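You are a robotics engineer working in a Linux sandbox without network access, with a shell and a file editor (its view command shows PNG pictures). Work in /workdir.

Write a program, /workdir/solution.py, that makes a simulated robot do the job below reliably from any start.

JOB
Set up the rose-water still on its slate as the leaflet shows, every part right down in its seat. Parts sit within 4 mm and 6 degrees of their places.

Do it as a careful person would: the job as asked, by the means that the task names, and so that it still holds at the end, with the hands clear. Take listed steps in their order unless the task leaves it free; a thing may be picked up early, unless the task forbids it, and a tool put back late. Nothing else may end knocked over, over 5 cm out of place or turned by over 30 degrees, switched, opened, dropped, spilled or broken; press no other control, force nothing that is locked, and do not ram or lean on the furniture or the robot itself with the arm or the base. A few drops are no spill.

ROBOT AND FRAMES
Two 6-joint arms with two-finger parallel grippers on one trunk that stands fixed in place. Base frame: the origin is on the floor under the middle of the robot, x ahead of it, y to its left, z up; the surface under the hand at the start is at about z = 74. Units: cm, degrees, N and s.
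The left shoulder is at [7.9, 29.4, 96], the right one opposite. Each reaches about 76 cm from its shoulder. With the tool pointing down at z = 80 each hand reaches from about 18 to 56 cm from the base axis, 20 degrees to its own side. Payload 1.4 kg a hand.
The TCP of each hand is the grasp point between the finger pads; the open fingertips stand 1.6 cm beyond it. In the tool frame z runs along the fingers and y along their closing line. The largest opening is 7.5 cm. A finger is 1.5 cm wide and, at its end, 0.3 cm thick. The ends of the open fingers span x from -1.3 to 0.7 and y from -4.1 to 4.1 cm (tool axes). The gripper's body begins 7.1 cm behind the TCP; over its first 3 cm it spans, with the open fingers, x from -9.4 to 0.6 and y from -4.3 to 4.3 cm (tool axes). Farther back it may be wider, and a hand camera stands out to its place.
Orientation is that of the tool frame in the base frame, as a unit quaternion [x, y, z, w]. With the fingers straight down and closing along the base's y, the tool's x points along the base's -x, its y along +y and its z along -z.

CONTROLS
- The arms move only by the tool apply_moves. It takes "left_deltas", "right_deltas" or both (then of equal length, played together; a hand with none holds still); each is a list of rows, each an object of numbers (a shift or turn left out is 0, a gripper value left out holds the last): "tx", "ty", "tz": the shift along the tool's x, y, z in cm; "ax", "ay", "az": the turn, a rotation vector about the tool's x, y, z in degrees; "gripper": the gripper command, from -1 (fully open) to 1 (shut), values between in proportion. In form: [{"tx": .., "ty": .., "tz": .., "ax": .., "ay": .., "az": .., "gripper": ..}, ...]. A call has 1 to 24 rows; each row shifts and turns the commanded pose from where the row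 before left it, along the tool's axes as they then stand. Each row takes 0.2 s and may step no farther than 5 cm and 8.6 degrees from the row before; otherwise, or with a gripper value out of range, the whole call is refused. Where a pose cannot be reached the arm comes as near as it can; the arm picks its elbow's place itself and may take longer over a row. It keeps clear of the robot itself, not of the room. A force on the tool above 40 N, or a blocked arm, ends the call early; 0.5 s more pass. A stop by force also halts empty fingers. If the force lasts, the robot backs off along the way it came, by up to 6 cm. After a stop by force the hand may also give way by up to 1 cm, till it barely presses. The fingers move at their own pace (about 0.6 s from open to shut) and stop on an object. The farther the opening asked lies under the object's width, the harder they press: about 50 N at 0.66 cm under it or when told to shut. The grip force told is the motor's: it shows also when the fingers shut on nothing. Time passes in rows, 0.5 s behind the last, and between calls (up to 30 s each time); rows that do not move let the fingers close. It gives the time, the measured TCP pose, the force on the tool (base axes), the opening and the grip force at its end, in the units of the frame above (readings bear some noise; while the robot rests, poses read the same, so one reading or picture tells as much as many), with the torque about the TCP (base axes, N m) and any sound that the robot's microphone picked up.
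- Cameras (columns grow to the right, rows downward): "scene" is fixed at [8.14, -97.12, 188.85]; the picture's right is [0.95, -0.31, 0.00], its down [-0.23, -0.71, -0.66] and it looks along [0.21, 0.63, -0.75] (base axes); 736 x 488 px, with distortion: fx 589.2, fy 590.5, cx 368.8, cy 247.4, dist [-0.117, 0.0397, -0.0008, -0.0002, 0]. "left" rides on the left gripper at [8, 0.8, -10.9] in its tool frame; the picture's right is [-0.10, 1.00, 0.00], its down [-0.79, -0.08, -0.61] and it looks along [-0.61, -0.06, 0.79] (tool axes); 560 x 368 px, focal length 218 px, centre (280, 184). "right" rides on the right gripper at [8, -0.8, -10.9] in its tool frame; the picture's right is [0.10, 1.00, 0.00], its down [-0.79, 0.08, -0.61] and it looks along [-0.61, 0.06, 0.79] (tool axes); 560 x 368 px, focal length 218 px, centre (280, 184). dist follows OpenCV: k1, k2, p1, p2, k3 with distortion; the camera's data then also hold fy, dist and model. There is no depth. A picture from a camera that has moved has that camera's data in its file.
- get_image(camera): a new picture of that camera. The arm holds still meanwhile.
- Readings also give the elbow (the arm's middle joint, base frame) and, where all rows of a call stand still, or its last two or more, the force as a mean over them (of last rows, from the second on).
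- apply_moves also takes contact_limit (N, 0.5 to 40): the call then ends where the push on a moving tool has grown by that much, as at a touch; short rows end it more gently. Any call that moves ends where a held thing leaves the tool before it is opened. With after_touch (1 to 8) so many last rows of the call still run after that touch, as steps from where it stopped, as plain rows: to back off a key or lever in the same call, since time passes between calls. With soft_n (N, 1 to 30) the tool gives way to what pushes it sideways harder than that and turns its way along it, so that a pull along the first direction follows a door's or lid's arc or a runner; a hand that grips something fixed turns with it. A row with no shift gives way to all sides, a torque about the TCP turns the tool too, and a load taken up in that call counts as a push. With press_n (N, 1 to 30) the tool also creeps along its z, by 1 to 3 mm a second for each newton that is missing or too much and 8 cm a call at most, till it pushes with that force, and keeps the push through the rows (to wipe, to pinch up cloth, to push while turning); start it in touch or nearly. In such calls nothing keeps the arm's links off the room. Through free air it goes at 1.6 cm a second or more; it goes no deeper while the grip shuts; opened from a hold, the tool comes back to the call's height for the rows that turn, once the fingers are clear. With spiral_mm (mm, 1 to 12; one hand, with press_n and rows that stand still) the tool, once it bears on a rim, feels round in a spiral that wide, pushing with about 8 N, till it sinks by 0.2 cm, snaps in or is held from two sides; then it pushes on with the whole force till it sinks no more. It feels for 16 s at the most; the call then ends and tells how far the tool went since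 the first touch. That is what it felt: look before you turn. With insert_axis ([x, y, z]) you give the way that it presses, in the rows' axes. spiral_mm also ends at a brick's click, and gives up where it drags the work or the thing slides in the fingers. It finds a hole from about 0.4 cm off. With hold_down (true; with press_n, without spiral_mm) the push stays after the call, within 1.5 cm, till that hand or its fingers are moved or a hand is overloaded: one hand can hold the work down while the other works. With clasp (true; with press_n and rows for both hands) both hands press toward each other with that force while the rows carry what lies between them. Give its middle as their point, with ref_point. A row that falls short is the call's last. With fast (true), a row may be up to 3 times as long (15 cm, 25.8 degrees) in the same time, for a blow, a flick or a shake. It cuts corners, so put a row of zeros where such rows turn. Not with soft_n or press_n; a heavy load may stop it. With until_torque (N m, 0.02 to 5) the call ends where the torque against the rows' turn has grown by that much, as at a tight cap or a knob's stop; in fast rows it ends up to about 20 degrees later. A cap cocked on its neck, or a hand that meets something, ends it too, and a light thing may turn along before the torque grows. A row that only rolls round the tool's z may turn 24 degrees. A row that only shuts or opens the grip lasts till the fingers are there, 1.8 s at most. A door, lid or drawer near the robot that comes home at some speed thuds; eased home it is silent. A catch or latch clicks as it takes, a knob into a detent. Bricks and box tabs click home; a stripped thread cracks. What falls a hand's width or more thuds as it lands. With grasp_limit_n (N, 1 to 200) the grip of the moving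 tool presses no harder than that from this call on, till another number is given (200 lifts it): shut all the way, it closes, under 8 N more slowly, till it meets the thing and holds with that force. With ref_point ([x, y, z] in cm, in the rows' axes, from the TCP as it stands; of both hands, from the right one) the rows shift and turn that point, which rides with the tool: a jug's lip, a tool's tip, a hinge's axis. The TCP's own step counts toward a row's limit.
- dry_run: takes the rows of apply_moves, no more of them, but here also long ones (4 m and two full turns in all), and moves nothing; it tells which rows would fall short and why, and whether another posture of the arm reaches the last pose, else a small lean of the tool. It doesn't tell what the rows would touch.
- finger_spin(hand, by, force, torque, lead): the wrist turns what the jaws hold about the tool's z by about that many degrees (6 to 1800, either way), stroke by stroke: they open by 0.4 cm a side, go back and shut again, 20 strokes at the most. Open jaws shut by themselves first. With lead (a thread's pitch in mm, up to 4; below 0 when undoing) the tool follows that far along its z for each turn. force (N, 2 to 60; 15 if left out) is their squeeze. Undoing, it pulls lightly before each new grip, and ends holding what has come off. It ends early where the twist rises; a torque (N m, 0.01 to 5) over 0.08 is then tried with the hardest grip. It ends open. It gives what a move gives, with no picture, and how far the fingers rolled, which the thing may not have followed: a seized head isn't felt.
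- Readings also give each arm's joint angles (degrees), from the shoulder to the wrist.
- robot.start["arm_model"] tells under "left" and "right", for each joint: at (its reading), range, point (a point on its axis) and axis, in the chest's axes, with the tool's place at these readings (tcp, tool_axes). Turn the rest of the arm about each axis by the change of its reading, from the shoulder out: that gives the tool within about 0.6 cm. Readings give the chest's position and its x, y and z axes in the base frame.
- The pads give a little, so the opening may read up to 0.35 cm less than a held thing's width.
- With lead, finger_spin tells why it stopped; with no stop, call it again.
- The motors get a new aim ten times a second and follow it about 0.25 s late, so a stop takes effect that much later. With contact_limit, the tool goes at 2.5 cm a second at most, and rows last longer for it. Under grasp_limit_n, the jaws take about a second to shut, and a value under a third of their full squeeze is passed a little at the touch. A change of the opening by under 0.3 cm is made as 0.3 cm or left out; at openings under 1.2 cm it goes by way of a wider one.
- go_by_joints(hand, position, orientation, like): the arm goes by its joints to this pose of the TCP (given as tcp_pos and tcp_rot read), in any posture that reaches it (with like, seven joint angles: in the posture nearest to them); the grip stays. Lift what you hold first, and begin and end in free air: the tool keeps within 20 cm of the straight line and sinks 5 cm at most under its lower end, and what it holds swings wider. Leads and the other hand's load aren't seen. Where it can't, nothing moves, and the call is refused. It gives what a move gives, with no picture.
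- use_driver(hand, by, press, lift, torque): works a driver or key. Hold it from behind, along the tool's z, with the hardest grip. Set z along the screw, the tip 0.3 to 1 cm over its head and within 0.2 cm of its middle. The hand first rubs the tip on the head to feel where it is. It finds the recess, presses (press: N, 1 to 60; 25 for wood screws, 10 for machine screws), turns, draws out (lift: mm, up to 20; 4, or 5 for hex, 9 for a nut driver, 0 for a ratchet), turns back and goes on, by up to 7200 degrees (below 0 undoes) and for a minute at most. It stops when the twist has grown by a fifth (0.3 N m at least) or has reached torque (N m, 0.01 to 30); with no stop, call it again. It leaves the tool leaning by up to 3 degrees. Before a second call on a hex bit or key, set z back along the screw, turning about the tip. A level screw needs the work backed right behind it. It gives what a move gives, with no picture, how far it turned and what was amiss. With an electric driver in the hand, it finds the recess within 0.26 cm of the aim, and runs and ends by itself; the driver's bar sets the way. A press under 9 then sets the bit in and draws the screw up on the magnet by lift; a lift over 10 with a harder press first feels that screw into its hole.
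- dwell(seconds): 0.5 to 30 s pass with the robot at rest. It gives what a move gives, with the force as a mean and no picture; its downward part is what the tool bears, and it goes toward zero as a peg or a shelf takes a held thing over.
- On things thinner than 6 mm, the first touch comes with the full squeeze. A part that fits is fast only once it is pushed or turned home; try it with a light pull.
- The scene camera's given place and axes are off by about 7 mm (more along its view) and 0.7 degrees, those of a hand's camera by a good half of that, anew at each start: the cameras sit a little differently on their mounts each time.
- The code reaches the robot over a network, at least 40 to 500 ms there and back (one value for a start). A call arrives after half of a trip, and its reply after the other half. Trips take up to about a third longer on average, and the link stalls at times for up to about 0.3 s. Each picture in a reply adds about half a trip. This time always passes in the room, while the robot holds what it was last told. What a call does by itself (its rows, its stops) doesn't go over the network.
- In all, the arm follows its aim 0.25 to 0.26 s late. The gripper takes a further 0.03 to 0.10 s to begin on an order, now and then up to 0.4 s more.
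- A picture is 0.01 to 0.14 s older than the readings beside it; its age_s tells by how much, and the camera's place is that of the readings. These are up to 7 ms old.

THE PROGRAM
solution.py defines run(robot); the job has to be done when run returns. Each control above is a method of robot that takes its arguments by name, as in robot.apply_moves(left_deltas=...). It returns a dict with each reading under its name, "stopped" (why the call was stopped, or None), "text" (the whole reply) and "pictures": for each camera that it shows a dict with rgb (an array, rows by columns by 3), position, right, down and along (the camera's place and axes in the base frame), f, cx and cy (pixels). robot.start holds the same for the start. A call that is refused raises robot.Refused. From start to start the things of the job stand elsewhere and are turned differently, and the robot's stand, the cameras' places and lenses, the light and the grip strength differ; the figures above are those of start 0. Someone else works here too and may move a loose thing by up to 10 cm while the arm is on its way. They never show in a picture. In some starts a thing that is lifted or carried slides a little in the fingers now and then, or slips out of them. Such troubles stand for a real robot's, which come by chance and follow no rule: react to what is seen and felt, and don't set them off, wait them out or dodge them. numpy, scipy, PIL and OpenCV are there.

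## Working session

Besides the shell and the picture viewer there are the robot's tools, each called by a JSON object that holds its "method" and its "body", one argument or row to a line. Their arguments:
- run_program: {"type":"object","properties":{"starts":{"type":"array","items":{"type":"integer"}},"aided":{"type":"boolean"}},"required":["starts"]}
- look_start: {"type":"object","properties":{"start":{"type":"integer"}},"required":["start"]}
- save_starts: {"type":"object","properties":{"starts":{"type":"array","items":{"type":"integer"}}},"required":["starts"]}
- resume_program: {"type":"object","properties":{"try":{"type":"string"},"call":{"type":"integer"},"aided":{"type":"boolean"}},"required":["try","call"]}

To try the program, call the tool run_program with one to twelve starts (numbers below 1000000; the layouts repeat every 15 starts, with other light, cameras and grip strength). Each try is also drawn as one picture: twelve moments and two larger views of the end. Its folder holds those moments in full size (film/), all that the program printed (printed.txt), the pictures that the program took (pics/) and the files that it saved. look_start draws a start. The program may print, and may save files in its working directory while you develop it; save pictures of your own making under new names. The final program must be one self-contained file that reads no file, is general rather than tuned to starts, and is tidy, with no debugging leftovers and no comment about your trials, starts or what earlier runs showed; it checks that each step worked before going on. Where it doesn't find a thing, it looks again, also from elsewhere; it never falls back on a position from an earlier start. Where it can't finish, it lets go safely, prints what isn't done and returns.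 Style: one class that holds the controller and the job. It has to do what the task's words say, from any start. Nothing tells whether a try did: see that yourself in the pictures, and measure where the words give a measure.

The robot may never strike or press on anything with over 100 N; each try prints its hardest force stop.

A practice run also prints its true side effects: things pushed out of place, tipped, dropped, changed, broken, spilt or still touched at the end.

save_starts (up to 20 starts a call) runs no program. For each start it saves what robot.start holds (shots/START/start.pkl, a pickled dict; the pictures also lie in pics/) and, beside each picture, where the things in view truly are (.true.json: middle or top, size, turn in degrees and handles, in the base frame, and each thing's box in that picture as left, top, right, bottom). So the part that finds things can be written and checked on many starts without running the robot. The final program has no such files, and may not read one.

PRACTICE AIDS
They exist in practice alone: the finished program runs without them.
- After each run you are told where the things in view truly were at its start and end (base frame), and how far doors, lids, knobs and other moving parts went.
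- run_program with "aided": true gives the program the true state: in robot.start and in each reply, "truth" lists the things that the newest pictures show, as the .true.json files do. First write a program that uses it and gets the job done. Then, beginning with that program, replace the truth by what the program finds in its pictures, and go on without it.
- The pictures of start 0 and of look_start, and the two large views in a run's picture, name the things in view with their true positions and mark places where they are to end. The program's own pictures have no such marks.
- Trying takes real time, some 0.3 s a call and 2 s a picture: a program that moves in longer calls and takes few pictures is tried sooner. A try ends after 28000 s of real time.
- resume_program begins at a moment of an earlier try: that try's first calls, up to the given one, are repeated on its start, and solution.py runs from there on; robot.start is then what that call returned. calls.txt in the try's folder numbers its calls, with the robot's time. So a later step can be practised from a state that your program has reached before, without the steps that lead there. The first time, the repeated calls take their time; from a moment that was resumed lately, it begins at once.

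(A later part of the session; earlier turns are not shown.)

```bash
cd /workdir && cat src/d_image.py
```

```text
# ------------------------------------------------------------------------------------------------- pictures

def project(view, points):
    return points[..., :2] / np.maximum(points[..., 2:], 1e-3) * view.f + view.middle


def in_frame(view, points):
    pixels = project(view, points)
    return (points[..., 2] > 3) & (pixels > 3).all(-1) & (pixels < view.size - 4).all(-1)


def lookup(image, pixels, *layer):
    """The values at the nearest pixels of an image, or of the given layers of a stack."""
    column, row = (np.clip(pixels[..., i] + 0.5, 0, image.shape[-1 - i] - 1).astype(int) for i in (0, 1))
    return image[(*layer, row, column)]


def sample(image, pixels):
    flat = pixels.reshape(-1, 2).astype(np.float32)
    padded = np.resize(flat, (len(flat) // 4096 + 1, 4096, 2))
    values = cv2.remap(image, padded, None, cv2.INTER_CUBIC, borderMode=cv2.BORDER_REPLICATE)
    return values.reshape(-1, 3)[:len(flat)].reshape(pixels.shape[:-1] + (3,))


def tones(rgb):
    """Brightness and two colour differences, scaled so that their edges compare."""
    r, g, b = np.moveaxis(cv2.GaussianBlur(rgb.astype(np.float32), (0, 0), 0.5), 2, 0)
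    return np.dstack([0.3 * r + 0.55 * g + 0.15 * b, 1.2 * (r - g), 0.9 * (g - b)])


def edge_normals(view, T, edges):
    """Where a body's edge points fall in the picture, and the normals there; T is its pose from the camera."""
    pixels = project(view, carry(T, edges[:, :3]))
    return pixels, unit(project(view, carry(T, edges[:, :3] + 0.01 * edges[:, 3:])) - pixels)[:, ::-1] * [1, -1]


def edge_peaks(image, pixels, normals, reach=4):
    """For each pixel the offsets along its normal at which the picture has an edge, and their weights."""
    t = np.arange(-reach - 1, reach + 1.1, 0.5)
    tangents = normals[:, ::-1] * [1, -1]
    lines = pixels[:, None] + t[:, None] * normals[:, None]
    left, mid, right = (sample(image, lines + s * tangents[:, None]) for s in (-0.8, 0, 0.8))
    profile = (left + mid + right) / 3
    slope = norm(profile[:, 2:] - profile[:, :-2], axis=2)
    across = 1.6 * norm(right - left, axis=2)[:, 2:-2]
    before, here, after = slope[:, :-2], slope[:, 1:-1], slope[:, 2:]
    floor = 2.5 + 0.04 * np.maximum(profile[:, 2:-2, 0], 0)
    peak = (here > before) & (here >= after) & (here > 0.4 * maximum_filter1d(here, 11, axis=1))
    weight = peak * here ** 2 / (here ** 2 + floor ** 2 + across ** 2) * np.sqrt(here / (here + 4 * floor))
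    offset = t[2:-2] + 0.25 * np.clip((after - before) / np.maximum(2 * here - before - after, 1e-6), -1, 1)
    best = np.argsort(-weight, axis=1)[:, :4]
    return np.take_along_axis(offset, best, 1), np.take_along_axis(weight, best, 1)


def edge_maps(view, blur):
    """How clearly each pixel lies on an edge of each of eight directions."""
    if not view.maps:
        gx, gy = cv2.Sobel(view.tones, -1, 1, 0) / 8, cv2.Sobel(view.tones, -1, 0, 1) / 8
        xx, xy, yy = (gx * gx).sum(2), (gx * gy).sum(2), (gy * gy).sum(2)
        floor = (3 + 0.05 * view.tones[..., 0]) ** 2
        along = [xx * np.cos(a) ** 2 + xy * np.sin(2 * a) + yy * np.sin(a) ** 2 for a in np.arange(8) * np.pi / 8]
        view.maps[0] = np.array([a / (a + floor + 6 * (xx + yy - a)) for a in along], np.float16)
    if blur not in view.maps:
        side = 2 * int(4 * blur + 3) + 1
        view.maps[blur] = np.array([cv2.GaussianBlur(m, (0, 0), blur) - cv2.blur(m, (side, side))
                                    for m in view.maps[0].astype(np.float32)], np.float16)
    return view.maps[blur]


def crowding(pixels):
    """Weights that make each stretch of edge count alike, however many points fall on it."""
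    return 1 / cKDTree(pixels).query_ball_point(pixels, 2.5, return_length=True)


def pixel_slopes(view, T, points, normals):
    """How far each edge point moves along its normal for each twist of its body."""
    seen = carry(T, points)
    pull = np.c_[normals, -(normals * seen[:, :2]).sum(1) / seen[:, 2]] * view.f / seen[:, 2:] @ T[:3, :3]
    return np.c_[pull, np.cross(points, pull)]


def trace(view, T, edges):
    """The picture's edges near those of a body at the pose T from the camera."""
    pixels, normals = edge_normals(view, T, edges)
    offsets, weights = edge_peaks(view.tones, pixels, normals)
    return Record(points=edges[:, :3], pixels=pixels, normals=normals, offsets=offsets, weights=weights,
                  share=crowding(pixels))


def edge_errors(view, T, near, blur):
    """For the traced points of a body at T: how far the picture bears each out, its error and its slopes."""
    shift = ((project(view, carry(T, near.points)) - near.pixels) * near.normals).sum(1)
    weights = near.weights * np.exp(-0.5 * ((near.offsets - shift[:, None]) / blur) ** 2)
    total = weights.sum(1)
    error = (weights * near.offsets).sum(1) / np.maximum(total, 1e-9) - shift
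    return near.share * total / (total + 0.15), error, pixel_slopes(view, T, near.points, near.normals)


def scan_edges(sights, covariance, rng, tries):
    """The twist, within a covariance, that roughly lays a body's edges best on those of some pictures."""
    probes = []
    for view, T, edges in sights:
        pixels, normals = edge_normals(view, T, edges)
        weights = crowding(pixels)
        some = rng.random(len(edges)) < weights * 420 / len(sights) / weights.sum()
        heading = np.round(np.arctan2(normals[some, 1], normals[some, 0]) * 8 / np.pi).astype(int) % 8
        probes.append((view, T, edges[some, :3], heading))
    root = np.linalg.cholesky(covariance)
    best, draws = np.zeros((1, 6)), rng.normal(size=(tries, 6))
    for blur in (3.5, 3.5, 2, 2, 2, 1, 1, 1):
        draws = np.vstack([best, draws])
        moves = twist(draws @ root.T)
        score = np.hstack([lookup(edge_maps(view, blur), project(view, carry(T @ moves, points)), heading)
                           for view, T, points, heading in probes]).mean(1, dtype=np.float32)
        best = draws[np.argsort(0.002 / blur * (draws ** 2).sum(1) - score)[:30]]
        scatter = np.linalg.cholesky(np.cov(best.T) + 1e-4 * np.eye(6))
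        draws = best[rng.integers(len(best), size=tries // 3)] + 0.6 * rng.normal(size=(tries // 3, 6)) @ scatter.T
    return root @ best[:4].mean(0)


def polish(sights, covariance, move):
    """The best fit of a body's edges close to a twist: the twist, the length borne out and the whole length."""
    traces = [trace(view, T @ twist(move), edges) for view, T, edges in sights]
    for blur in (1.5, 1.5, 1.2, 1, 0.8, 0.7):
        weight, error, J = map(np.concatenate, zip(*[edge_errors(view, T @ twist(move), near, blur)
                                                     for (view, T, _), near in zip(sights, traces)]))
        move = np.linalg.solve(inv(covariance) + J.T * weight @ J, J.T * weight @ (error + J @ move))
    return Record(move=move, merit=weight.sum() - move @ np.linalg.solve(covariance, move),
                  length=sum(near.share.sum() for near in traces))


def match_edges(sights, covariance, rng, tries=2500, scans=4):
    """The likeliest twist of a body for some pictures: the best fit close by, or a clearly better one farther off.

    Each sight is a view, the body's pose from its camera, and the edge points that show there.
    """
    covariance = covariance + 1e-9 * np.eye(6)
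    best = polish(sights, covariance, np.zeros(6))
    for _ in range(scans):
        found = polish(sights, covariance, scan_edges(sights, covariance, rng, tries))
        best = max(best, found, key=lambda fit: fit.merit)
        if best.merit > 0.56 * best.length:
            break
    return best.move


# Each paint's range of brightness, redness and blueness, as logarithms against the table's colour.
PAINTS = {'slate': (-1.3, -.55, -.18, 0, .15, .42), 'brass': (-1.3, .1, 0, .36, -1.3, -.25),
          'black': (-2.6, -1, -.12, .12, -.2, .35), 'copper': (-2, -.2, .3, 1.4, -.9, .05),
          'wood': (-1.3, -.4, .1, .27, -.3, .02), 'steel': (-1.1, .25, -.15, -.02, .12, .4),
          'glass': (-.55, -.05, -.22, -.07, .17, .35), 'white': (-.1, .4, -.15, -.05, .22, .42),
          'table': (-.45, .2, -.04, .05, -.1, .1)}
CELL, FIELD_CORNER, FIELD_SIZE = 0.5, np.array([22.0, -80]), (148, 320)
CELLS = np.c_[FIELD_CORNER + CELL * grid(*map(np.arange, FIELD_SIZE)), np.full(np.prod(FIELD_SIZE), TABLE)]


def tint(rgb, table):
    r, g, b = np.moveaxis(np.log((cv2.GaussianBlur(rgb.astype(np.float32), (0, 0), 0.6) + 8) / (table + 8)), 2, 0)
    return np.dstack([g, r - g, b - g]).astype(np.float32)


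def paint_share(view, paint):
    """How well each pixel fits a paint."""
    low, high = np.array(PAINTS[paint], np.float32).reshape(3, 2).T
    off = (view.tint - np.clip(view.tint, low, high)) / np.float32([0.15, 0.04, 0.07])
    return np.exp(-0.5 * (off ** 2).sum(-1))


def cell_pixels(view, level):
    """The homography from a level of cells to a view's pixels."""
    camera = np.array([[view.f, 0, view.middle[0]], [0, view.f, view.middle[1]], Z]) @ inv(view.T)[:3]
    return camera @ [[0, CELL, FIELD_CORNER[0]], [CELL, 0, FIELD_CORNER[1]], [0, 0, TABLE + level * CELL], Z]


def paint_volume(views, paints, levels):
    """For cells over the table, by level, how far the views agree that something with these paints is there."""
    total = np.zeros((levels, *FIELD_SIZE, 2), np.float32)
    for view in views:
        share = np.max([paint_share(view, paint) for paint in paints], axis=0)
        trust = view.open * (1 - share * view.explained) + (1 - view.open) * share * (1 - view.explained)
        layer = np.dstack([trust * (share - 0.3), trust]).astype(np.float32)
        seen = carry(inv(view.T), CELLS)
        weight = ((seen[:, 2] > 3) * 45 / np.maximum(norm(seen, axis=1), 30)).reshape(*FIELD_SIZE, 1).astype(np.float32)
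        for k in range(levels):
            total[k] += weight * cv2.warpPerspective(layer, cell_pixels(view, k), FIELD_SIZE[::-1],
                                                     flags=cv2.INTER_LINEAR | cv2.WARP_INVERSE_MAP)
    return total[..., 0] / (total[..., 1] + 0.4)


def table_top(views):
    """How far each cell lies inside the rim of the table that the views show."""
    bare = cv2.erode(np.uint8(paint_volume(views, ['table'], 1)[0] > 0.2), np.ones((3, 3)))
    labels = cv2.connectedComponents(bare)[1]
    largest = np.argwhere(labels == np.bincount(labels.ravel())[1:].argmax() + 1)[:, ::-1]
    top = cv2.fillConvexPoly(np.zeros(FIELD_SIZE, np.uint8), cv2.convexHull(largest.astype(np.int32)), 1)
    return cv2.distanceTransform(np.pad(top, 1), cv2.DIST_L2, 5)[1:-1, 1:-1].ravel() * CELL


def paint_fit(volume, body, T):
    """For each cell, how well the body at the pose T over that cell fills a volume and leaves its surround free."""
    skin = body.skin[carry(T, body.skin[:, :3])[:, 2] < (len(volume) - 1) * CELL]
    skin = skin[(np.arange(60) * 0.618 % 1 * len(skin)).astype(int)]
    inside, halo, foot = (carry(T, skin[:, :3] + out * skin[:, 3:]) for out in (-0.1, 1.2, 2.5))
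    halo = np.vstack([halo, foot * [1, 1, 0]])
    halo = halo[(body.distance(carry(inv(T), halo)) > 0.9) & (halo[:, 2] > -0.5)]
    fit, padded = 0, np.pad(volume, ((0, 0), (50, 50), (50, 50)))
    for points, weight in ((inside, 1), (halo, -0.75)):
        for i, j, k in np.round(points / CELL).astype(int) + [50, 50, 0]:
            level = padded[np.clip(k, 0, len(volume) - 1)]
            fit = fit + level[i:i + FIELD_SIZE[0], j:j + FIELD_SIZE[1]] * np.float32(weight / len(points))
    return fit


def tumble_fit(volume, body, seeds, rng):
    """Poses through some seed points, turned any way, at which a body fills a volume well, and how well."""
    skin = body.skin[(np.arange(50) * 0.618 % 1 * len(body.skin)).astype(int)]
    inside, halo = skin[:, :3] - 0.1 * skin[:, 3:], skin[:, :3] + 1.2 * skin[:, 3:]
    points = np.vstack([inside, halo[body.distance(halo) > 0.9]])

    def merit(T):
        cells = np.round((carry(T, points) - CELLS[0]) / CELL).astype(int)
        i, j, k = np.moveaxis(np.clip(cells, 0, [FIELD_SIZE[0] - 1, FIELD_SIZE[1] - 1, len(volume) - 1]), -1, 0)
        values = volume[k, i, j]
        return values[:, :50].mean(1) - 0.75 * values[:, 50:].mean(1) - (cells[:, :50, 2] < 0).mean(1)

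    R = Rotation.from_quat(rng.normal(size=(20000, 4))).as_matrix()
    T = pose(rng.choice(seeds, len(R)), R) @ pose(-rng.choice(inside, len(R)))
    T = T[np.argsort(-merit(T))[:400]]
    for size in np.linspace(1, 0.15, 50):
        trial = T @ twist(size * rng.normal(size=(len(T), 6)) * np.repeat([0.5, 0.5 / body.radius], 3), body.centre)
        T = np.where((merit(trial) > merit(T))[:, None, None], trial, T)
    return T, merit(T)
```

```bash
cd /workdir && cat src/h_find.py
```

```text
    # ------------------------------------------------------------------------------------------------ finding

    def prepare(self, view):
        """Gives a view its colours against the table's, and weights for the pixels that nothing known explains."""
        kept, self.x = self.x, self.x.copy()
        self.x[view.arm.at][WANDER] = view.wander
        view.items, self.x = self.stage(view), kept
        if not hasattr(view, 'tint'):
            points = carry(inv(view.T), grid(np.arange(32, 85, 1.5), np.arange(-62, 63, 1.5), [TABLE]))
            points = points[~self.hidden(view, view.items, points)]
            if len(points) > 150:
                view.arm.table.append(np.median(sample(view.rgb, project(view, points)), axis=0))
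            view.tint = tint(view.rgb, np.median(view.arm.table, axis=0))
        solids, rests, slate, rings = np.zeros((4, *view.rgb.shape[:2]), np.float32)
        for key, item in view.items.items():
            for shell in item.body.shells:
                points = carry(item.T, shell)
                pixels = project(view, points[points[:, 2] > 1]).round().clip(-9999, 9999).astype(np.int32)
                if len(pixels) > 2:
                    mask = {SLATE: slate, DRILLED: rests, STEPPED: rests}.get(key, solids)
                    cv2.fillConvexPoly(mask, cv2.convexHull(pixels), 1)
            if key == SLATE:
                points = carry(item.T, item.body.skin[item.body.paint == 'brass', :3])
                rings[tuple(project(view, points[in_frame(view, points)]).round().astype(int).T[::-1])] = 1
        if self.inland is not None:
            top = np.float32(self.inland.reshape(FIELD_SIZE) > 0)
            solids = np.maximum(solids, 1 - cv2.warpPerspective(top, cell_pixels(view, 0), view.rgb.shape[1::-1]))
        solids, rests, slate = (cv2.dilate(mask, np.ones((3, 3))) for mask in (solids, rests, slate))
        view.open = (1 - solids) * (1 - rests)
        view.explained = np.max([solids, rests * paint_share(view, 'wood'), slate * paint_share(view, 'slate'),
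                                 cv2.dilate(rings, np.ones((7, 7)))], axis=0)

    def sights(self, thing, T, views, most=5):
        """The best views of a thing at the pose T, each with the thing's pose from the camera and its edges."""
        sights = []
        centre = middle(thing, T)
        for view in sorted(views, key=lambda view: norm(view.T[:3, 3] - centre)):
            item = Record(key=thing.name, body=thing.body, T=inv(view.T) @ T)
            if len(sights) < most and self.show_edges(view, {**view.items, thing.name: item}, thing.name):
                sights.append((view, item.T, item.edges))
        return sights

    def rate(self, thing, T, views):
        """The share of a thing's edges at the pose T that the views bear out, each within its own small error."""
        found, length = 0, 15
        for sight in self.sights(thing, T, views):
            fit = polish([sight], sigmas(0.003 * norm(sight[1][:3, 3]), 0.1), np.zeros(6))
            found, length = found + fit.merit, length + fit.length
        return found / length

    def refine(self, thing, T, views, shift, free):
        """The pose near T at which a thing's edges fit the views best; unless it is free it stays as it rests."""
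        swing = min(45 / thing.body.radius, 9)
        frame = adjoint(pose(thing.body.centre, T[:3, :3].T))
        yaw = 1 if abs(T[2, 2]) > 0.99 and thing.name not in UNROUND else swing
        play = sigmas(shift / 2, 1.3 * swing) if free else sigmas([shift, shift, 0.15], [0.7, 0.7, yaw])
        covariance = frame @ play @ frame.T
        for scale in (1, 0.4, 0.1) if free else (1, 0.1):
            sights = self.sights(thing, T, views)
            if sights:
                T = T @ twist(match_edges(sights, covariance * scale, self.rng, 700, 1))
        return T

    def lying(self, thing, views, allowed, fallen):
        """Likely poses of a thing on the bare table by its colours, each with its merit."""
        poses = table_poses(thing, fallen)
        tall = 1 if thing.name == LEAFLET else max(carry(T, thing.body.cloud)[:, 2].max() for T in poses)
        volume = paint_volume(views, set(thing.body.paint), int(tall / CELL) + 3)
        fits = np.array([paint_fit(volume, thing.body, T) for T in poses]) * allowed
        least, most = (0.35, 30) if fallen and thing.name in STEPS else (0.5, 6 if thing.name in TIPPY else 3)
        least, guesses = max(0.08, least * fits.max()), []
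        while len(guesses) < most and fits.max() > least:
            k, i, j = np.unravel_index(fits.argmax(), fits.shape)
            guesses.append((fits.max(), pose([*(FIELD_CORNER + CELL * np.array([i, j])), TABLE]) @ poses[k]))
            alike = [angle(T[:3, 2], poses[k][:3, 2]) < 50 for T in poses]
            fits[alike, max(i - 6, 0):i + 7, max(j - 6, 0):j + 7] = 0
        return guesses

    def leaning(self, thing, views):
        """Likely poses of a thing on or against others by its colours, each with its merit."""
        volume, world = paint_volume(views, set(thing.body.paint), 44), self.world()
        cells = np.argwhere((volume > 0.25) & (self.inland.reshape(FIELD_SIZE) > 0))
        seeds = CELLS[0] + CELL * cells[:, [1, 2, 0]]
        room = self.free_space(seeds, world, table=0)
        volume[tuple(cells[room < -0.2].T)] = -0.5
        seeds, guesses = seeds[(room > 0) & (room < 3)], []
        poses, merits = tumble_fit(volume, thing.body, seeds, self.rng) if len(seeds) else ([], np.zeros(0))
        for i in np.argsort(-merits)[:(merits > 0.1).sum()]:
            alike = [norm(middle(thing, T) - middle(thing, poses[i])) < 2.5 and angle(T[:3, 2], poses[i][:3, 2]) < 25
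                     for _, T in guesses]
            if len(guesses) < 12 and not any(alike) and -0.8 < self.clearance(thing, poses[i], world, 0) < 1:
                guesses.append((merits[i], poses[i]))
        return guesses

    def clearance(self, thing, T, world, table=TABLE):
        return self.free_space(carry(T, thing.body.cloud[::3]), world, table=table).min()

    def sunk(self, thing, T):
        """The pose T, moved straight down or up till the thing just bears on what is under it."""
        world, T = self.world(thing.name), pose(Z) @ T
        for _ in range(25):
            T = pose(-(self.clearance(thing, T, world) + 0.05).clip(0, 3) * Z) @ T
        return T

    def guesses(self, thing, views, allowed, fallen):
        """Poses worth trying for a thing, each with its merit and whether the thing is free to tilt there."""
        homes = [self.things[rest].T @ seat for name, rest, seat in STANDS
                 if name == thing.name and self.things[rest].T is not None]
        guesses = [(0.4, T, False) for T in homes]
        if fallen or not homes:
            guesses += [(merit, T, False) for merit, T in self.lying(thing, views, allowed, fallen)]
        if fallen and thing.name in STEPS:
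            guesses += [(merit, T, True) for merit, T in self.leaning(thing, views)]
            if STEPS[thing.name].base in self.seated + [SLATE] and self.things[SLATE].T is not None:
                guesses.append((0.3, self.seat_pose(thing.name), True))
        if thing.name in self.lost:
            leans = [np.zeros(3)] + list(0.4 * ring(6)) * (thing.name in STEPS)
            guesses += [(0.3, self.sunk(thing, self.lost[thing.name] @ twist(np.r_[0, 0, 0, lean], thing.body.centre)),
                         thing.name in STEPS) for lean in leans]
        return guesses

    def offers(self, thing, guesses, views):
        """Each guess fitted to the views and rated, if there is room for it; it ranks lower upside down."""
        for merit, T, free in guesses:
            T = self.refine(thing, T, views, 0.8 + 0.04 * thing.body.radius, free)
            if thing.name in UNROUND:
                spins = T @ spin(np.array(UNROUND[thing.name][1]))
                T = self.refine(thing, max(spins, key=lambda T: self.rate(thing, T, views)), views, 0.25, free)
            if self.has_room(thing, T) and not (free and self.clearance(thing, T, self.world()) > 0.5):
                rating = self.rate(thing, T, views) - 0.02 * (1 - T[2, 2]) - 0.03 * free
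                yield Record(thing=thing, T=T, place=middle(thing, T), merit=merit, rating=rating,
                             rank=rating + 0.3 * merit - 0.1 * (T[2, 2] < -0.9))

    def search(self, things, views, fallen=False):
        """The poses that views offer for things, one for each place, the best borne out first."""
        def best(offers):
            return [offer for offer in sorted(offers, key=lambda offer: -offer.rank) if not any(
                rival.thing is offer.thing and rival.rank > offer.rank and norm(rival.place - offer.place) < 2
                for rival in offers)]

        for view in views:
            self.prepare(view)
        allowed = (self.inland > 1.2) & (CELLS[:, 0] < 87) & (self.free_space(CELLS + Z, self.world()) > 0)
        found = []
        for thing in things:
            guesses = self.guesses(thing, views, allowed.reshape(FIELD_SIZE), fallen)
            offers = best(list(self.offers(thing, guesses, views)))
            for near in offers[:3 * (fallen and thing.body.radius < 4)]:
                turned = [pose([*(near.place - middle(thing, T))[:2], TABLE]) @ T for T in table_poses(thing, fallen)]
                offers += self.offers(thing, [(near.merit, T, False) for T in turned], views)
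            found += offers
        return best(found)

    def has_room(self, thing, T):
        return self.clearance(thing, T, self.world(*[rest for name, rest, _ in STANDS if name == thing.name])) > -0.6

    def accept(self, offer, least):
        """Gives a missing thing an offered pose if that is borne out so well and there is room for it."""
        thing = offer.thing
        if thing.T is None and offer.rating > least and self.has_room(thing, offer.T):
            self.put(thing, offer.T, self.standing(offer.T, 0.3))
            self.lost.pop(thing.name, None)

    @staticmethod
    def standing(T, shift):
        """The covariance of a thing that rests at about the pose T."""
        flat = adjoint(pose(R=T[:3, :3].T))
        upright = T[2, 2] > 0.995 and T[2, 3] < TABLE + 0.4
        return flat @ sigmas([shift, shift, 0.03 if upright else 0.1], [0.15, 0.15, 3] if upright else 2.5) @ flat.T

    def anchor(self, views):
        """Finds the slate while the cameras' true poses are still unknown; tells whether that worked."""
        slate, tries = self.things[SLATE], []
        for view in views:
            self.prepare(view)
            tries += [(merit, view, T) for merit, T in self.lying(slate, [view], True, False)[:1]]
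        before, results = self.belief(), [(0.15, self.belief())]
        for _, view, T in sorted(tries, key=lambda t: -t[0])[:3]:
            for flip in (0, 180):
                self.believe(before)
                self.put(slate, T @ spin(flip), sigmas([7, 7, 0.02], [0.05, 0.05, 5]))
                item = self.stage(view)[SLATE]
                self.learn(skew(unit(inv(item.T)[:3, 3])) @ item.A[:3], np.zeros(3), np.eye(3))
                same_arm = [view] + [other for _, other, _ in tries if other.arm is view.arm][:2]
                seen = [s for s in (self.absorb(other).support.get(SLATE) for other in same_arm) if s]
                borne = sum((s.share - 0.3) * s.length for s in seen) / sum([s.length for s in seen], 100)
                results.append((borne, self.belief()))
        self.believe(max(results, key=lambda result: result[0])[1])
        return slate.T is not None

    def reconcile(self, views):
        """Works out the arms' errors and the things' poses anew from the views, starting from what is known."""
        self.P = block_diag(*[0.25 * part for part in ARM_ERRORS] * 2, np.zeros((len(self.x) - 60,) * 2))
        for thing in self.things.values():
            if thing.T is not None:
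                self.put(thing, thing.T, self.standing(thing.T, 0.5))
        for view in sorted(views, key=lambda v: -sum(s.length for key, s in v.support.items() if key in self.things)):
            self.absorb(view)

    def take_stock(self, views):
        """Finds what isn't known yet in the views, the large things first."""
        if self.things[SLATE].T is None:
            if not self.anchor(views):
                return
            slate = self.things[SLATE].T[:3, 3]
            for view in sorted(views, key=lambda view: angle(view.T[:3, 2], slate - view.T[:3, 3])):
                self.prepare(self.absorb(view))
            self.inland = table_top(views)
        for names in ROUNDS + [list(self.things)]:
            wanted = [self.things[name] for name in names if self.things[name].T is None]
            if wanted:
                for offer in self.search(wanted, views):
                    self.accept(offer, 0.4)
                if names is ROUNDS[1] or names is ROUNDS[-1]:
                    self.reconcile(views)

    def inspect(self, target, count, elevations, distances):
        """Views of a place from several sides."""
        views = []
        for arm in sorted((arm for arm in self.arms if not arm.held), key=lambda arm: norm(arm.root - target)):
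            if len(views) < count:
                self.park(self.other(arm))
                self.open_to(arm, 0.4)
                for q in self.viewpoints(arm, target, elevations, distances, self.other_balls(arm))[:60]:
                    eye = (self.posture(arm, q)[0] @ arm.mount)[:3, 3]
                    if len(views) < count and all(angle(eye - target, view.T[:3, 3] - target) > 20 for view in views):
                        path = self.route(arm, q)
                        if path is not None:
                            self.follow(arm, path)
                            views.append(self.look(arm))
        return views

    def missing(self):
        return [t for name, t in self.things.items() if t.T is None and (name in STEPS or name in self.lost)]

    def strays(self):
        """The loose things that pictures have failed to show in their places."""
        return [thing for name, thing in self.things.items()
                if thing.T is not None and thing.misses > 1 and not thing.holder and name not in self.seated + [SLATE]]

    def sweep(self, swerve):
        """Views of the whole table from both hands."""
        views = []
        for arm in self.arms:
            self.park(self.other(arm))
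            self.open_to(arm, 0.4)
            for heading, *spot in SURVEY:
                self.travel(arm, self.around_root(arm, heading + swerve, *spot))
                views.append(self.shoot(arm) if self.inland is None else self.look(arm))
        return views

    def survey(self):
        """Looks over the whole table, and again from elsewhere for what that doesn't show."""
        views = []
        for swerve in (0, 9):
            if self.inland is None:
                views += self.sweep(swerve)
                self.take_stock(views)
        if self.inland is None:
            raise Setback('the slate is nowhere to be seen')
        self.comb(views, [None])

    def comb(self, views, places):
        """Looks round some places, then all over the table, and closely at what is likely, till nothing is missing.

        The place None stands for a sweep of the whole table, unless there are views and no other places.
        """
        tried = []
        for place in places + list(grid([72, 45], [-30, 30, 0, -55, 55], [TABLE])):
            if not self.missing():
                return
            if place is not None:
                views += self.inspect(np.r_[place[:2], TABLE + 2], 4, [58, 45, 70], [30, 36, 44])
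            elif len(places) > 1 or not views:
                views += self.sweep(0)
            for again in (True, True, False):
                offers = self.search(self.missing(), views, fallen=True)
                for offer in offers:
                    inspected = any(norm(offer.place - near) < 4 for near in tried)
                    self.accept(offer, 0.58 if not inspected else 0.44 if offer.rank < 0.5 else 0.37)
                likely = [offer.place for offer in offers if offer.thing.T is None and offer.rating > 0.15
                          and all(norm(offer.place - near) > 4 for near in tried)]
                if not (likely and again):
                    break
                tried.append(likely[0])
                views += self.inspect(likely[0], 3, [50, 35, 65, 80], [19, 23, 28, 36])

    def lose(self, thing):
        self.lost[thing.name], thing.T = thing.T, None

    def find_lost(self, wanted):
        """Looks for the things that aren't where they were, once all has come to rest, and for a missing wanted one."""
        for attempt in range(4):
            strays = self.strays()
            if not strays and (wanted is None or wanted.T is not None or attempt > 1):
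                return
            for thing in strays:
                self.lose(thing)
            self.robot.dwell(seconds=10)
            places = np.array([middle(self.things[name], T) for name, T in self.lost.items()]).reshape(-1, 3)
            self.comb([], list(places[spread(places * [1, 1, 0], 15)]) + [None])
            for name in set(self.lost) - set(STEPS):
                self.put(self.things[name], self.lost.pop(name), sigmas(0.3, 1))
```

```bash
cd /workdir && cat src/a_geo.py src/b_models.py src/c_arm.py
```

```text
"""Sets up the rose-water still on its slate in the order of the leaflet.

Every part has a small solid model. The hand cameras' pictures are matched against the models' edges, and one
Kalman filter keeps both the parts' poses and the arms' own errors. A planner picks grasps and paths that keep
clear of everything seen. Each part is lined up over its seat under both cameras, lowered, let go and checked.
Units are cm and degrees; twists hold cm and radians.
"""
from contextlib import suppress
from functools import partial
from types import SimpleNamespace as Record

import cv2
import numpy as np
from scipy.linalg import block_diag
from scipy.ndimage import maximum_filter, maximum_filter1d
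from scipy.sparse.csgraph import dijkstra
from scipy.spatial import ConvexHull, cKDTree
from scipy.spatial.transform import Rotation

X, Y, Z = np.eye(3)
inv, norm = np.linalg.inv, np.linalg.norm


# ---------------------------------------------------------------------------------------------------- poses

def unit(v):
    v = np.asarray(v, float)
    return v / np.maximum(norm(v, axis=-1, keepdims=True), 1e-12)


def skew(v):
    return np.cross(np.eye(3), v)


def turn(axis, degrees):
    """The rotation about an axis, or one for each angle of an array."""
    K, a = skew(unit(axis)), np.radians(degrees)[..., None, None]
    return np.eye(3) + np.sin(a) * K + (1 - np.cos(a)) * (K @ K)


def pose(p=(0, 0, 0), R=np.eye(3)):
    p, R = np.asarray(p, float), np.asarray(R)
    T = np.zeros(np.broadcast_shapes(p.shape[:-1], R.shape[:-2]) + (4, 4))
    T[..., :3, :3], T[..., :3, 3], T[..., 3, 3] = R, p, 1
    return T


def spin(degrees):
    return pose(R=turn(Z, degrees))


def carry(T, points):
    return np.asarray(points, float) @ np.swapaxes(T[..., :3, :3], -1, -2) + T[..., None, :3, 3]


def twist(v, pivot=np.zeros(3)):
    R = Rotation.from_rotvec(v[..., 3:]).as_matrix()
    return pose(v[..., :3] + pivot - R @ pivot, R)


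def untwist(T):
    return np.r_[T[:3, 3], Rotation.from_matrix(T[:3, :3]).as_rotvec()]


def adjoint(T):
    R = T[:3, :3]
    return np.block([[R, skew(T[:3, 3]) @ R], [np.zeros((3, 3)), R]])


def angle(a, b):
    return np.degrees(np.arccos(np.clip((unit(a) * unit(b)).sum(-1), -1, 1)))


def grid(*axes):
    return np.stack(np.meshgrid(*axes, indexing='ij'), -1).reshape(-1, len(axes))


def ring(count):
    a = (np.arange(count) + 0.5) * 2 * np.pi / count
    return np.c_[np.cos(a), np.sin(a), np.zeros(count)]


def spread(points, spacing):
    """Indices of a subset of the points that lie about so far apart."""
    return np.unique(np.floor(points / spacing).astype(int), axis=0, return_index=True)[1]


# --------------------------------------------------------------------------------------------------- solids

def segment_distance(points, a, b):
    d = b - a
    length2 = (d * d).sum(1)
    along = points @ d.T - (a * d).sum(1)
    t = np.clip(along / length2, 0, 1)
    square = (points ** 2).sum(1)[:, None] - 2 * points @ a.T + (a * a).sum(1) - t * (2 * along - t * length2)
    return np.sqrt(np.maximum(square.min(1), 0))


def lathe(paint, profile, at=(0, 0, 0)):
    """A turned solid; the profile lists radius, height, radius, height ... with the outer side going up."""
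    a = np.reshape(np.array(profile, float), (-1, 2))
    b, at = np.roll(a, -1, 0), np.array(at, float)
    real = (a[:, 0] > 0) | (b[:, 0] > 0)
    normal = unit((b - a)[:, ::-1] * [1, -1])
    sharp = (normal * np.roll(normal, 1, 0)).sum(1) < 0.85
    creases, hoops, skin = [], [], []
    for i in np.flatnonzero(real):
        if sharp[i] and a[i, 0] > 0:
            c = ring(int(14 + 14 * a[i, 0]))
            creases.append(np.c_[at + c * a[i, 0] + Z * a[i, 1], np.cross(Z, c)])
        j = (i + 1) % len(a)
        first = normal[i] if sharp[i] else unit(normal[i] + normal[i - 1])
        last = normal[i] if sharp[j] else unit(normal[i] + normal[j])
        count = int(norm(b[i] - a[i]) / 0.25 + 0.7)
        for k in range(count):
            t = (k + 0.5) / count
            (r, z), n = a[i] + t * (b[i] - a[i]), unit(first + t * (last - first))
            if n[0] > 0.05:
                hoops.append(np.r_[at + Z * z, Z, r, n])
            if k % 2 == 0:
                c = ring(int(5 + 11 * r))
                skin.append(np.c_[at + c * r + Z * z, c * n[0] + Z * n[1]])
    step, low = 0.025, np.array([0, a[:, 1].min() - 1.5])
    size = ((a.max(0) + 1.5 - low) / step).astype(int)
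    q = low + (grid(*map(np.arange, size)) + 0.5) * step
    slope = (b[:, 0] - a[:, 0]) / np.where(a[:, 1] == b[:, 1], 1, b[:, 1] - a[:, 1])
    crossed = ((a[:, 1] > q[:, 1:]) != (b[:, 1] > q[:, 1:])) & (q[:, :1] < a[:, 0] + (q[:, 1:] - a[:, 1]) * slope)
    table = (segment_distance(q, a[real], b[real]) * (1 - 2 * (crossed.sum(1) % 2))).reshape(size)

    def distance(points):
        r, z = np.hypot(points[:, 0] - at[0], points[:, 1] - at[1]) / step, (points[:, 2] - at[2] - low[1]) / step
        i, j = np.minimum(r, size[0] - 1), np.clip(z, 0, size[1] - 1)
        near, beyond = table[i.astype(int), j.astype(int)], np.hypot(r - i, z - j) * step
        return np.where(beyond > 0, np.sqrt(near ** 2 + beyond * (beyond + 2.9)), near)

    return Record(paint=paint, creases=creases, hoops=hoops, skin=skin, distance=distance)


def tube(paint, radius, path):
    """A round bar along a path."""
    path = np.reshape(np.array(path, float), (-1, 3))
    run = np.r_[0, np.cumsum(norm(np.diff(path, axis=0), axis=1))]
    centres = np.array([np.interp(np.arange(0.15, run[-1], 0.35), run, c) for c in path.T]).T
    axes = unit(np.gradient(centres, axis=0))
    u = unit(np.cross(axes, [0.61, 0.53, 0.59]))
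    normals = [(c * u + s * np.cross(axes, u))[::2] for c, s, _ in ring(6)]
    return Record(paint=paint, creases=[], hoops=[np.r_[c, a, radius, 1, 0] for c, a in zip(centres, axes)],
                  skin=[np.c_[centres[::2] + radius * n, n] for n in normals],
                  distance=lambda points: segment_distance(points, path[:-1], path[1:]) - radius)


def block(paint, corners):
    """The convex solid round the corners."""
    corners = np.reshape(np.array(corners, float), (-1, 3))
    hull = ConvexHull(corners)
    planes = hull.equations
    creases, skin = [], []
    for i, face in enumerate(hull.simplices):
        for k, j in enumerate(hull.neighbors[i]):
            if j > i and planes[i, :3] @ planes[j, :3] < 0.9:
                a, b = corners[np.delete(face, k)]
                count = int(norm(b - a) ** 0.75 / 0.3) + 1
                t = (np.arange(count)[:, None] + 0.5) / count
                creases.append(np.c_[a + t * (b - a), np.tile(unit(b - a), (count, 1))])
        a, b, c = corners[face]
        count = int(norm(np.cross(b - a, c - a)) ** 0.9) + 1
        w = (np.arange(1, count + 1)[:, None] * [0.7549, 0.5698] + 0.5) % 1
        w = np.where(w.sum(1, keepdims=True) > 1, 1 - w, w)
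        skin.append(np.c_[a + w @ [b - a, c - a], np.tile(planes[i, :3], (count, 1))])
    planes = np.unique(planes.round(6), axis=0)
    low, high = corners.min(0), corners.max(0)

    def distance(points):
        d = (points @ planes[:, :3].T + planes[:, 3]).max(1)
        return np.where(d > 0, np.maximum(d, norm(points - np.clip(points, low, high), axis=1)), d)

    return Record(paint=paint, creases=creases, hoops=[], skin=skin, distance=distance)


def box(paint, *spans):
    return block(paint, grid(*spans))


def solid(*pieces):
    """Joins pieces into one body with its sharp edges, smooth hoops, surface points and distance function."""
    def distance(points):
        return np.min([p.distance(points) for p in pieces], axis=0)

    def gather(field, width):
        rows = [np.vstack(getattr(p, field) + [np.zeros((0, width))]) for p in pieces]
        return np.vstack(rows), np.repeat([p.paint for p in pieces], [len(r) for r in rows])

    creases, hoops, (skin, paint) = gather('creases', 6)[0], gather('hoops', 9)[0], gather('skin', 6)
    outer = distance(skin[:, :3] + 0.05 * skin[:, 3:]) > 0
    cloud = np.vstack([creases[:, :3], skin[outer, :3]])
    low, high = cloud.min(0), cloud.max(0)
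    shells = [np.vstack(p.creases + p.skin)[:, :3] for p in pieces]
    return Record(creases=creases, hoops=hoops, skin=skin[outer], paint=paint[outer], distance=distance, cloud=cloud,
                  shells=[points[ConvexHull(points).vertices] for points in shells],
                  low=low, high=high, centre=(low + high) / 2, radius=norm(cloud - (low + high) / 2, axis=1).max())


def outline(body, eye):
    """Points and tangents of the edges that a body could show to an eye given in the body's frame."""
    centre, axis, r, nr, nz = np.split(body.hoops, [3, 6, 7, 8], axis=1)
    height = ((eye - centre) * axis).sum(1, keepdims=True)
    out = eye - centre - height * axis
    cos = (r - nz * height / nr) / np.maximum(norm(out, axis=1, keepdims=True), 1e-6)
    rows = [body.creases]
    for side in (1, -1):
        radial = cos * unit(out) + side * np.sqrt(np.maximum(1 - cos ** 2, 0)) * np.cross(axis, unit(out))
        points = centre + r * radial
        rows.append(np.c_[points, unit(np.cross(nr * radial + nz * axis, points - eye))][abs(cos[:, 0]) < 1])
    return np.vstack(rows)


def blocked(body, eye, points, margin=0.0):
    """Whether the body, grown by the margin, stands between each point and the eye (all in the body's frame)."""
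    far = norm(eye - points, axis=1)
    ray = (eye - points) / far[:, None] + 1e-9
    a, b = (body.low - margin - 0.1 - points) / ray, (body.high + margin + 0.1 - points) / ray
    t, end = np.maximum(np.minimum(a, b).max(1), 0.1), np.minimum(np.maximum(a, b).min(1), far)
    hit = np.zeros(len(points), bool)
    live = np.flatnonzero(t < end)
    while len(live):
        d = body.distance(points[live] + t[live, None] * ray[live]) - margin
        hit[live] = d < -0.02
        t[live] += np.maximum(d, 0.08)
        live = live[~hit[live] & (t[live] < end[live])]
    return hit


# ------------------------------------------------------------------------------------------------ the things

TABLE = 74.0
SLATE, SOCKETS, STEPPED, DRILLED, LEAFLET = 'slate base', (90, 210, 330), 'stepped rest', 'drilled rest', 'leaflet'
BURNER, BOTTLE, WICK, CONE = 'spirit burner', 'receiving bottle', 'wick holder', 'steel drip cone'
STOVE, TRIPOD, BOILER, POT = 'black stove ring', 'black tripod', 'copper boiler', 'cooler pot'
SIEVE, COIL, COLUMN, HELMET = 'petal sieve', 'cooling coil', 'petal column', 'copper helmet'
PIPE, DIAL = 'vapour pipe', 'dial thermometer'


def make_leaflet():
    """The leaning card and the space behind it; only its face is matched with pictures."""
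    wedge = solid(block('white', [(x, y, z) for x in (-21.05, 21.05) for y, z in ((0, 0), (13.9, 26.3), (19, 0))]))
    wedge.creases = wedge.creases[wedge.creases[:, 1] < 0.1 + wedge.creases[:, 2] * 13.9 / 26.3]
    wedge.skin = wedge.skin[wedge.skin[:, 4] < -0.5]
    return wedge


def make_bodies():
    """The solid of each thing, standing upright on its origin."""
    turns = np.linspace(0, 4, 57)
    helix = np.c_[3.35 * np.cos(2 * np.pi * turns), 3.35 * np.sin(2 * np.pi * turns), 3.7 + 1.025 * turns]
    feet = [turn(Z, a) @ X * 4.7 for a in SOCKETS]
    return {
        SLATE: solid(
            box('slate', (-14.95, 14.95), (-7.45, 7.45), (0.4, 1.8)),
            *[lathe('brass', [r, 1.8, r + 0.3, 1.8, r + 0.3, 2.27, r, 2.27], x * X)
              for r, x in ((5.55, -7.5), (2.8, -7.5), (2.0, 8.5))],
            *[lathe('brass', [.42, 1.8, .8, 1.8, .8, 2.6, .66, 2.6, .42, 2.33], f + 8.5 * X) for f in feet]),
        LEAFLET: make_leaflet(),
        STOVE: solid(lathe('black', [5.15, 0, 5.38, 0, 5.38, 7.75, 5.5, 7.75, 5.5, 8, 5.15, 8])),
        TRIPOD: solid(
            lathe('black', [3.4, 10.8, 5.2, 10.8, 5.2, 11.3, 4.6, 11.3, 4.6, 11.8, 4.3, 11.8, 4.3, 11.3, 3.4, 11.3]),
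            *[lathe('black', [0, 0, .32, 0, .32, 10.8, 0, 10.8], f) for f in feet]),
        BOILER: solid(
            lathe('copper', [0, 0, 4.95, 0, 4.95, .8, 5.8, .85, 5.95, 1.3, 6.05, 2.8, 5.85, 4.5, 5.5, 5.55, 5.1, 6,
                             4.4, 6.45, 2.95, 7.1, 2.95, 8.8, 2.7, 8.8, 2.7, 7, 2.25, 7, 2.25, 6.7, 0, 6.7]),
            *[tube('brass', .22, [s * 5.6, -1.4, 4.75, s * 8.05, -1.4, 5.8, s * 8.05, 1.4, 5.8, s * 5.6, 1.4, 4.75])
              for s in (1, -1)]),
        POT: solid(lathe('copper', [.52, 0, 4.12, 0, 4.12, 7.4, 4.2, 7.4, 4.2, 7.6, 3.95, 7.6, 3.95, .3, 1.12, .3,
                                    1.12, 1.4, .72, 1.4, .52, 1.1])),
        DRILLED: solid(box('wood', (-12.25, 12.25), (-3.5, 3.5), (0, 3.4))),
        STEPPED: solid(box('wood', (-10.2, 10.2), (-2.4, 2.4), (0, 1.8)),
                       box('wood', (-10.2, -5.8), (-2.4, 2.4), (0, 6.8))),
        PIPE: solid(
            lathe('copper', [0, 5, .5, 5, .5, 6.2, .65, 6.2, .65, 10.1, .38, 10.1, .3, 9.9, .3, 8, 0, 8], -8 * X),
            lathe('brass', [0, 6.2, .95, 6.2, .95, 6.55, 0, 6.55], -8 * X),
            tube('copper', .57, [-7.4, 0, 7.66, -4, 0, 8, 6.6, 0, 5.4, 7.6, 0, 4.7, 8, 0, 3.55, 8, 0, 1.75]),
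            lathe('brass', [0, 1.2, .95, 1.2, .95, 1.55, 0, 1.55], 8 * X),
            lathe('copper', [0, 0, .5, 0, .5, 1.2, 0, 1.2], 8 * X)),
        HELMET: solid(lathe('copper', [0, 0, 2.6, 0, 2.6, .8, 3.05, .8, 3.05, 1, 2.85, 1, 3.4, 1.8, 3.6, 2.3, 3.6, 2.75,
                                       3.4, 3.3, 2.85, 4.1, 2, 4.7, .95, 5.2, .95, 6.8, .77, 6.8, .62, 6.6, .62, 5.2,
                                       0, 5.2])),
        COLUMN: solid(lathe('copper', [2.35, 0, 2.6, 0, 2.6, .8, 3.05, .8, 3.05, 1, 2.87, 1, 2.87, 5.6, 2.97, 5.6,
                                       2.97, 5.8, 2.68, 5.8, 2.68, 1, 2.35, 1])),
        COIL: solid(
            lathe('copper', [0, 0, .43, 0, .43, 2.6, 0, 2.6]),
            lathe('brass', [0, 2.6, 1, 2.6, 1, 3.2, 0, 3.2]),
            tube('copper', .35, np.vstack([[0.6, 0, 3.05], helix, [0.6, 0, 8.95]])),
            lathe('brass', [0, 8.9, .65, 8.9, .95, 9.4, .95, 11.8, .78, 11.8, .63, 11.6, .63, 10, 0, 10])),
        BURNER: solid(lathe('brass', [0, 0, 2.7, 0, 2.7, 2.1, 2.55, 2.3, 1.2, 2.6, 1.2, 3.2, .9, 3.2, .78, 3.05,
                                      .78, 2, 0, 2])),
        SIEVE: solid(lathe('copper', [0, 0, 2.6, 0, 2.6, .25, 0, .25]),
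                     lathe('brass', [0, .25, .35, .25, .35, 1.55, .6, 1.55, .6, 2.7, .52, 2.8, 0, 2.8])),
        BOTTLE: solid(lathe('glass', [0, 0, 1.88, 0, 1.88, 4.25, .92, 5.4, .92, 6.6, .65, 6.6, .65, 4.5, 0, 4.5])),
        DIAL: solid(lathe('steel', [0, 0, .2, .2, .2, 1.5, .5, 1.5, .5, 2.1, 1.75, 2.1, 1.75, 3.05, 0, 3.05]),
                    lathe('white', [0, 3, 1.62, 3, 1.62, 3.1, 0, 3.1])),
        CONE: solid(lathe('steel', [0, 0, .45, 0, .45, 1.8, 1, 1.8, 1, 2, 2, 3, 2, 3.8, 1.88, 3.8, 1.88, 3.1,
                                    .27, 1.9, 0, 1.9])),
        WICK: solid(lathe('brass', [0, 0, .65, 0, .65, 1, 1.1, 1, 1.1, 1.85, .4, 1.85, .4, 2.3, 0, 2.3]),
                    lathe('white', [0, 2.3, .33, 2.3, .33, 2.9, 0, 2.9])),
    }


def make_finger(side):
    """One finger in the tool's frame, with its pad at y = 0."""
    cuts = [[(x, side * y, z) for x in across for y in through] for z, across, through in (
        (1.58, (0, .6), (-.08, .21)), (1, (-.67, .68), (-.06, .28)), (-1.3, (-2.92, .68), (.05, .71)),
        (-6.1, (-7.1, .72), (.34, 2.65)))]
    finger = solid(*[block('black', a + b) for a, b in zip(cuts, cuts[1:])])
    finger.creases = finger.creases[(abs(finger.creases[:, 5]) > 0.1) | (finger.creases[:, 2] > 1.5)]
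    return finger


# --------------------------------------------------------------------------------------------------- the arms

UPPER_ARM, FOREARM, FOREARM_BEND, WRIST = 26.4, 25.224, 13.76, 7.4
HAND = np.array([4.41, 0, 16.63])
DOWN = np.diag([-1.0, 1, -1])
LOWEST, HIGHEST = np.array([-85, -60, 21, -85, 18, -114]), np.array([85, 112, 168, 85, 162, 114])
STIFFNESS = np.radians([80, 80, 80, 10, 10, 10])
FINGER_BALLS, HAND_BALLS, ARM_BALLS = 54, 75, 84
ARMS_APART = np.array([0, 0, 0, 4.5, 0])  # the robot won't bring its arms closer together than this
DRAG, DRAG_SPREAD = np.array([[0.25, 0.9, 0.5, 0.5, 0.3, 0.35], [0.08, 0.2, 0.3, 0.3, 0.1, 0.1]])


def forward(arm, q):
    """The tool's pose at joint angles q, and a point on each joint's axis and its direction."""
    q = np.moveaxis(np.asarray(q, float), -1, 0)
    plane = turn(Z, -arm.side * q[0])
    lower = plane @ turn(Y, q[1] + q[2] + q[3] - 180)
    R = lower @ turn(X, arm.side * (q[4] - 90)) @ turn(Z, arm.side * q[5]) @ DOWN
    shoulder = arm.root + 2 * plane[..., 0]
    elbow = shoulder + UPPER_ARM * (plane @ turn(Y, q[1]))[..., 2]
    wrist = elbow + FOREARM * (plane @ turn(Y, q[1] + q[2] - FOREARM_BEND))[..., 2]
    hand = wrist - WRIST * lower[..., 2]
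    points = [arm.root + 0 * hand, shoulder, elbow, wrist, hand, hand]
    axes = [-arm.side * plane[..., 2], *[plane[..., 1]] * 3, arm.side * lower[..., 0], -arm.side * R[..., 2]]
    return pose(hand + R @ HAND, R), np.stack(points, -2), np.stack(axes, -2)


def backward(arm, T):
    """The joint angles for tool poses; nan where they are out of reach."""
    R = T[..., :3, :3]
    hand = T[..., :3, 3] - R @ HAND - arm.root
    heading = np.degrees(np.arctan2(hand[..., 1], hand[..., 0]))
    M = turn(Z, -heading) @ R @ DOWN
    pitch = np.arctan2(M[..., 0, 2], M[..., 2, 2]) + np.pi
    out = np.hypot(hand[..., 0], hand[..., 1]) - 2 - WRIST * np.sin(pitch)
    up = hand[..., 2] - WRIST * np.cos(pitch)
    cos = (out ** 2 + up ** 2 - UPPER_ARM ** 2 - FOREARM ** 2) / (2 * UPPER_ARM * FOREARM)
    bend = np.arccos(np.where(abs(cos) <= 1, cos, np.nan))
    lean = np.degrees(np.arctan2(out, up) - np.arctan2(FOREARM * np.sin(bend), UPPER_ARM + FOREARM * cos))
    elbow = np.degrees(bend) + FOREARM_BEND
    return np.stack([-arm.side * heading, lean, elbow, np.degrees(pitch) - lean - elbow,
                     90 - arm.side * np.degrees(np.arcsin(np.clip(M[..., 1, 2], -1, 1))),
                     arm.side * np.degrees(np.arctan2(M[..., 1, 0], M[..., 1, 1]))], -1)


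def burden(arm, q):
    """Roughly the torque of the arm's own weight on each joint, in N m."""
    T, points, axes = forward(arm, q)
    masses = [(points[..., j:j + 2, :].mean(-2), kg, j) for j, kg in ((1, 1.4), (2, 0.9), (3, 0.45))]
    masses.append((points[..., 4, :] + 6 * T[..., :3, 2], 1.0, 4))
    return sum((axes * np.cross(at[..., None, :] - points, -0.0981 * kg * Z)).sum(-1) * (np.arange(6) <= last)
               for at, kg, last in masses)


def tool_turn(heading, pitch, roll=0.0):
    """The tool leaning by pitch from straight down toward a heading, with its camera below."""
    return turn(Z, heading) @ turn(Y, -np.asarray(pitch)) @ DOWN @ turn(Z, roll)


def strain(q):
    """How awkward postures are; inf at the joints' ends."""
    spare = np.minimum(q - LOWEST, HIGHEST - q)
    cost = (np.maximum(1 - spare / 14, 0) ** 2).sum(-1) + ((q[..., 4] - 90) / 90) ** 2 + (q[..., 5] / 150) ** 2
    cost += 2 * np.maximum(1 - (q[..., 2] - LOWEST[2]) / 28, 0) ** 2
    return np.where((spare > 0).all(-1), cost, np.inf)


def hand_balls(side, width):
    """Balls that fill a hand, in the tool's frame: x, y, z, radius and the gap each should keep."""
    balls = []
    for z in (1.47, 0.8, 0.1, -0.7, -1.5, -2.4, -3.5, -4.8, -6.2):
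        r, front, back, gap = (np.interp(-z, [-1.6, 1.5, 6.3], v) for v in
                               ([.13, .38, 1.3], [.62, .7, .7], [-.2, -2.9, -7.1], [.3, .5, 1]))
        balls += [(x, s * (width / 2 + r), z, r, gap) for x in np.linspace(back + r, front - r, 3) for s in (1, -1)]
    balls += [(x, y, -8.5, 1.7, 1.2) for x in (-1, -3.3, -5.6, -7.9) for y in (-3.2, 0, 3.2)]
    balls += [(x, 0.1 * side * x, -13 + 0.15 * x, 0.8, 1.2) for x in (0, 1.5, 3, 4.5, 6, 7.5)]
    return np.array(balls + [(8.6, 0.85 * side, -11.7, 1.45, 1), (-4.4, 0, -12.5, 3.4, 1.5), (-4.4, 0, -16.6, 4.3, 2)])


def link_balls(joints):
    """Balls along the forearm and the upper arm, given the points on the joints' axes."""
    shares = np.array([(0, 0, 1 - t, t) for t in np.linspace(1, 0, 6)] + [(0, t, 1 - t, 0) for t in (.25, .5, .75)])
    centres = shares @ joints[..., :4, :]
    return np.concatenate([centres, np.broadcast_to([4.4, 2], centres.shape[:-1] + (2,))], -1)
```

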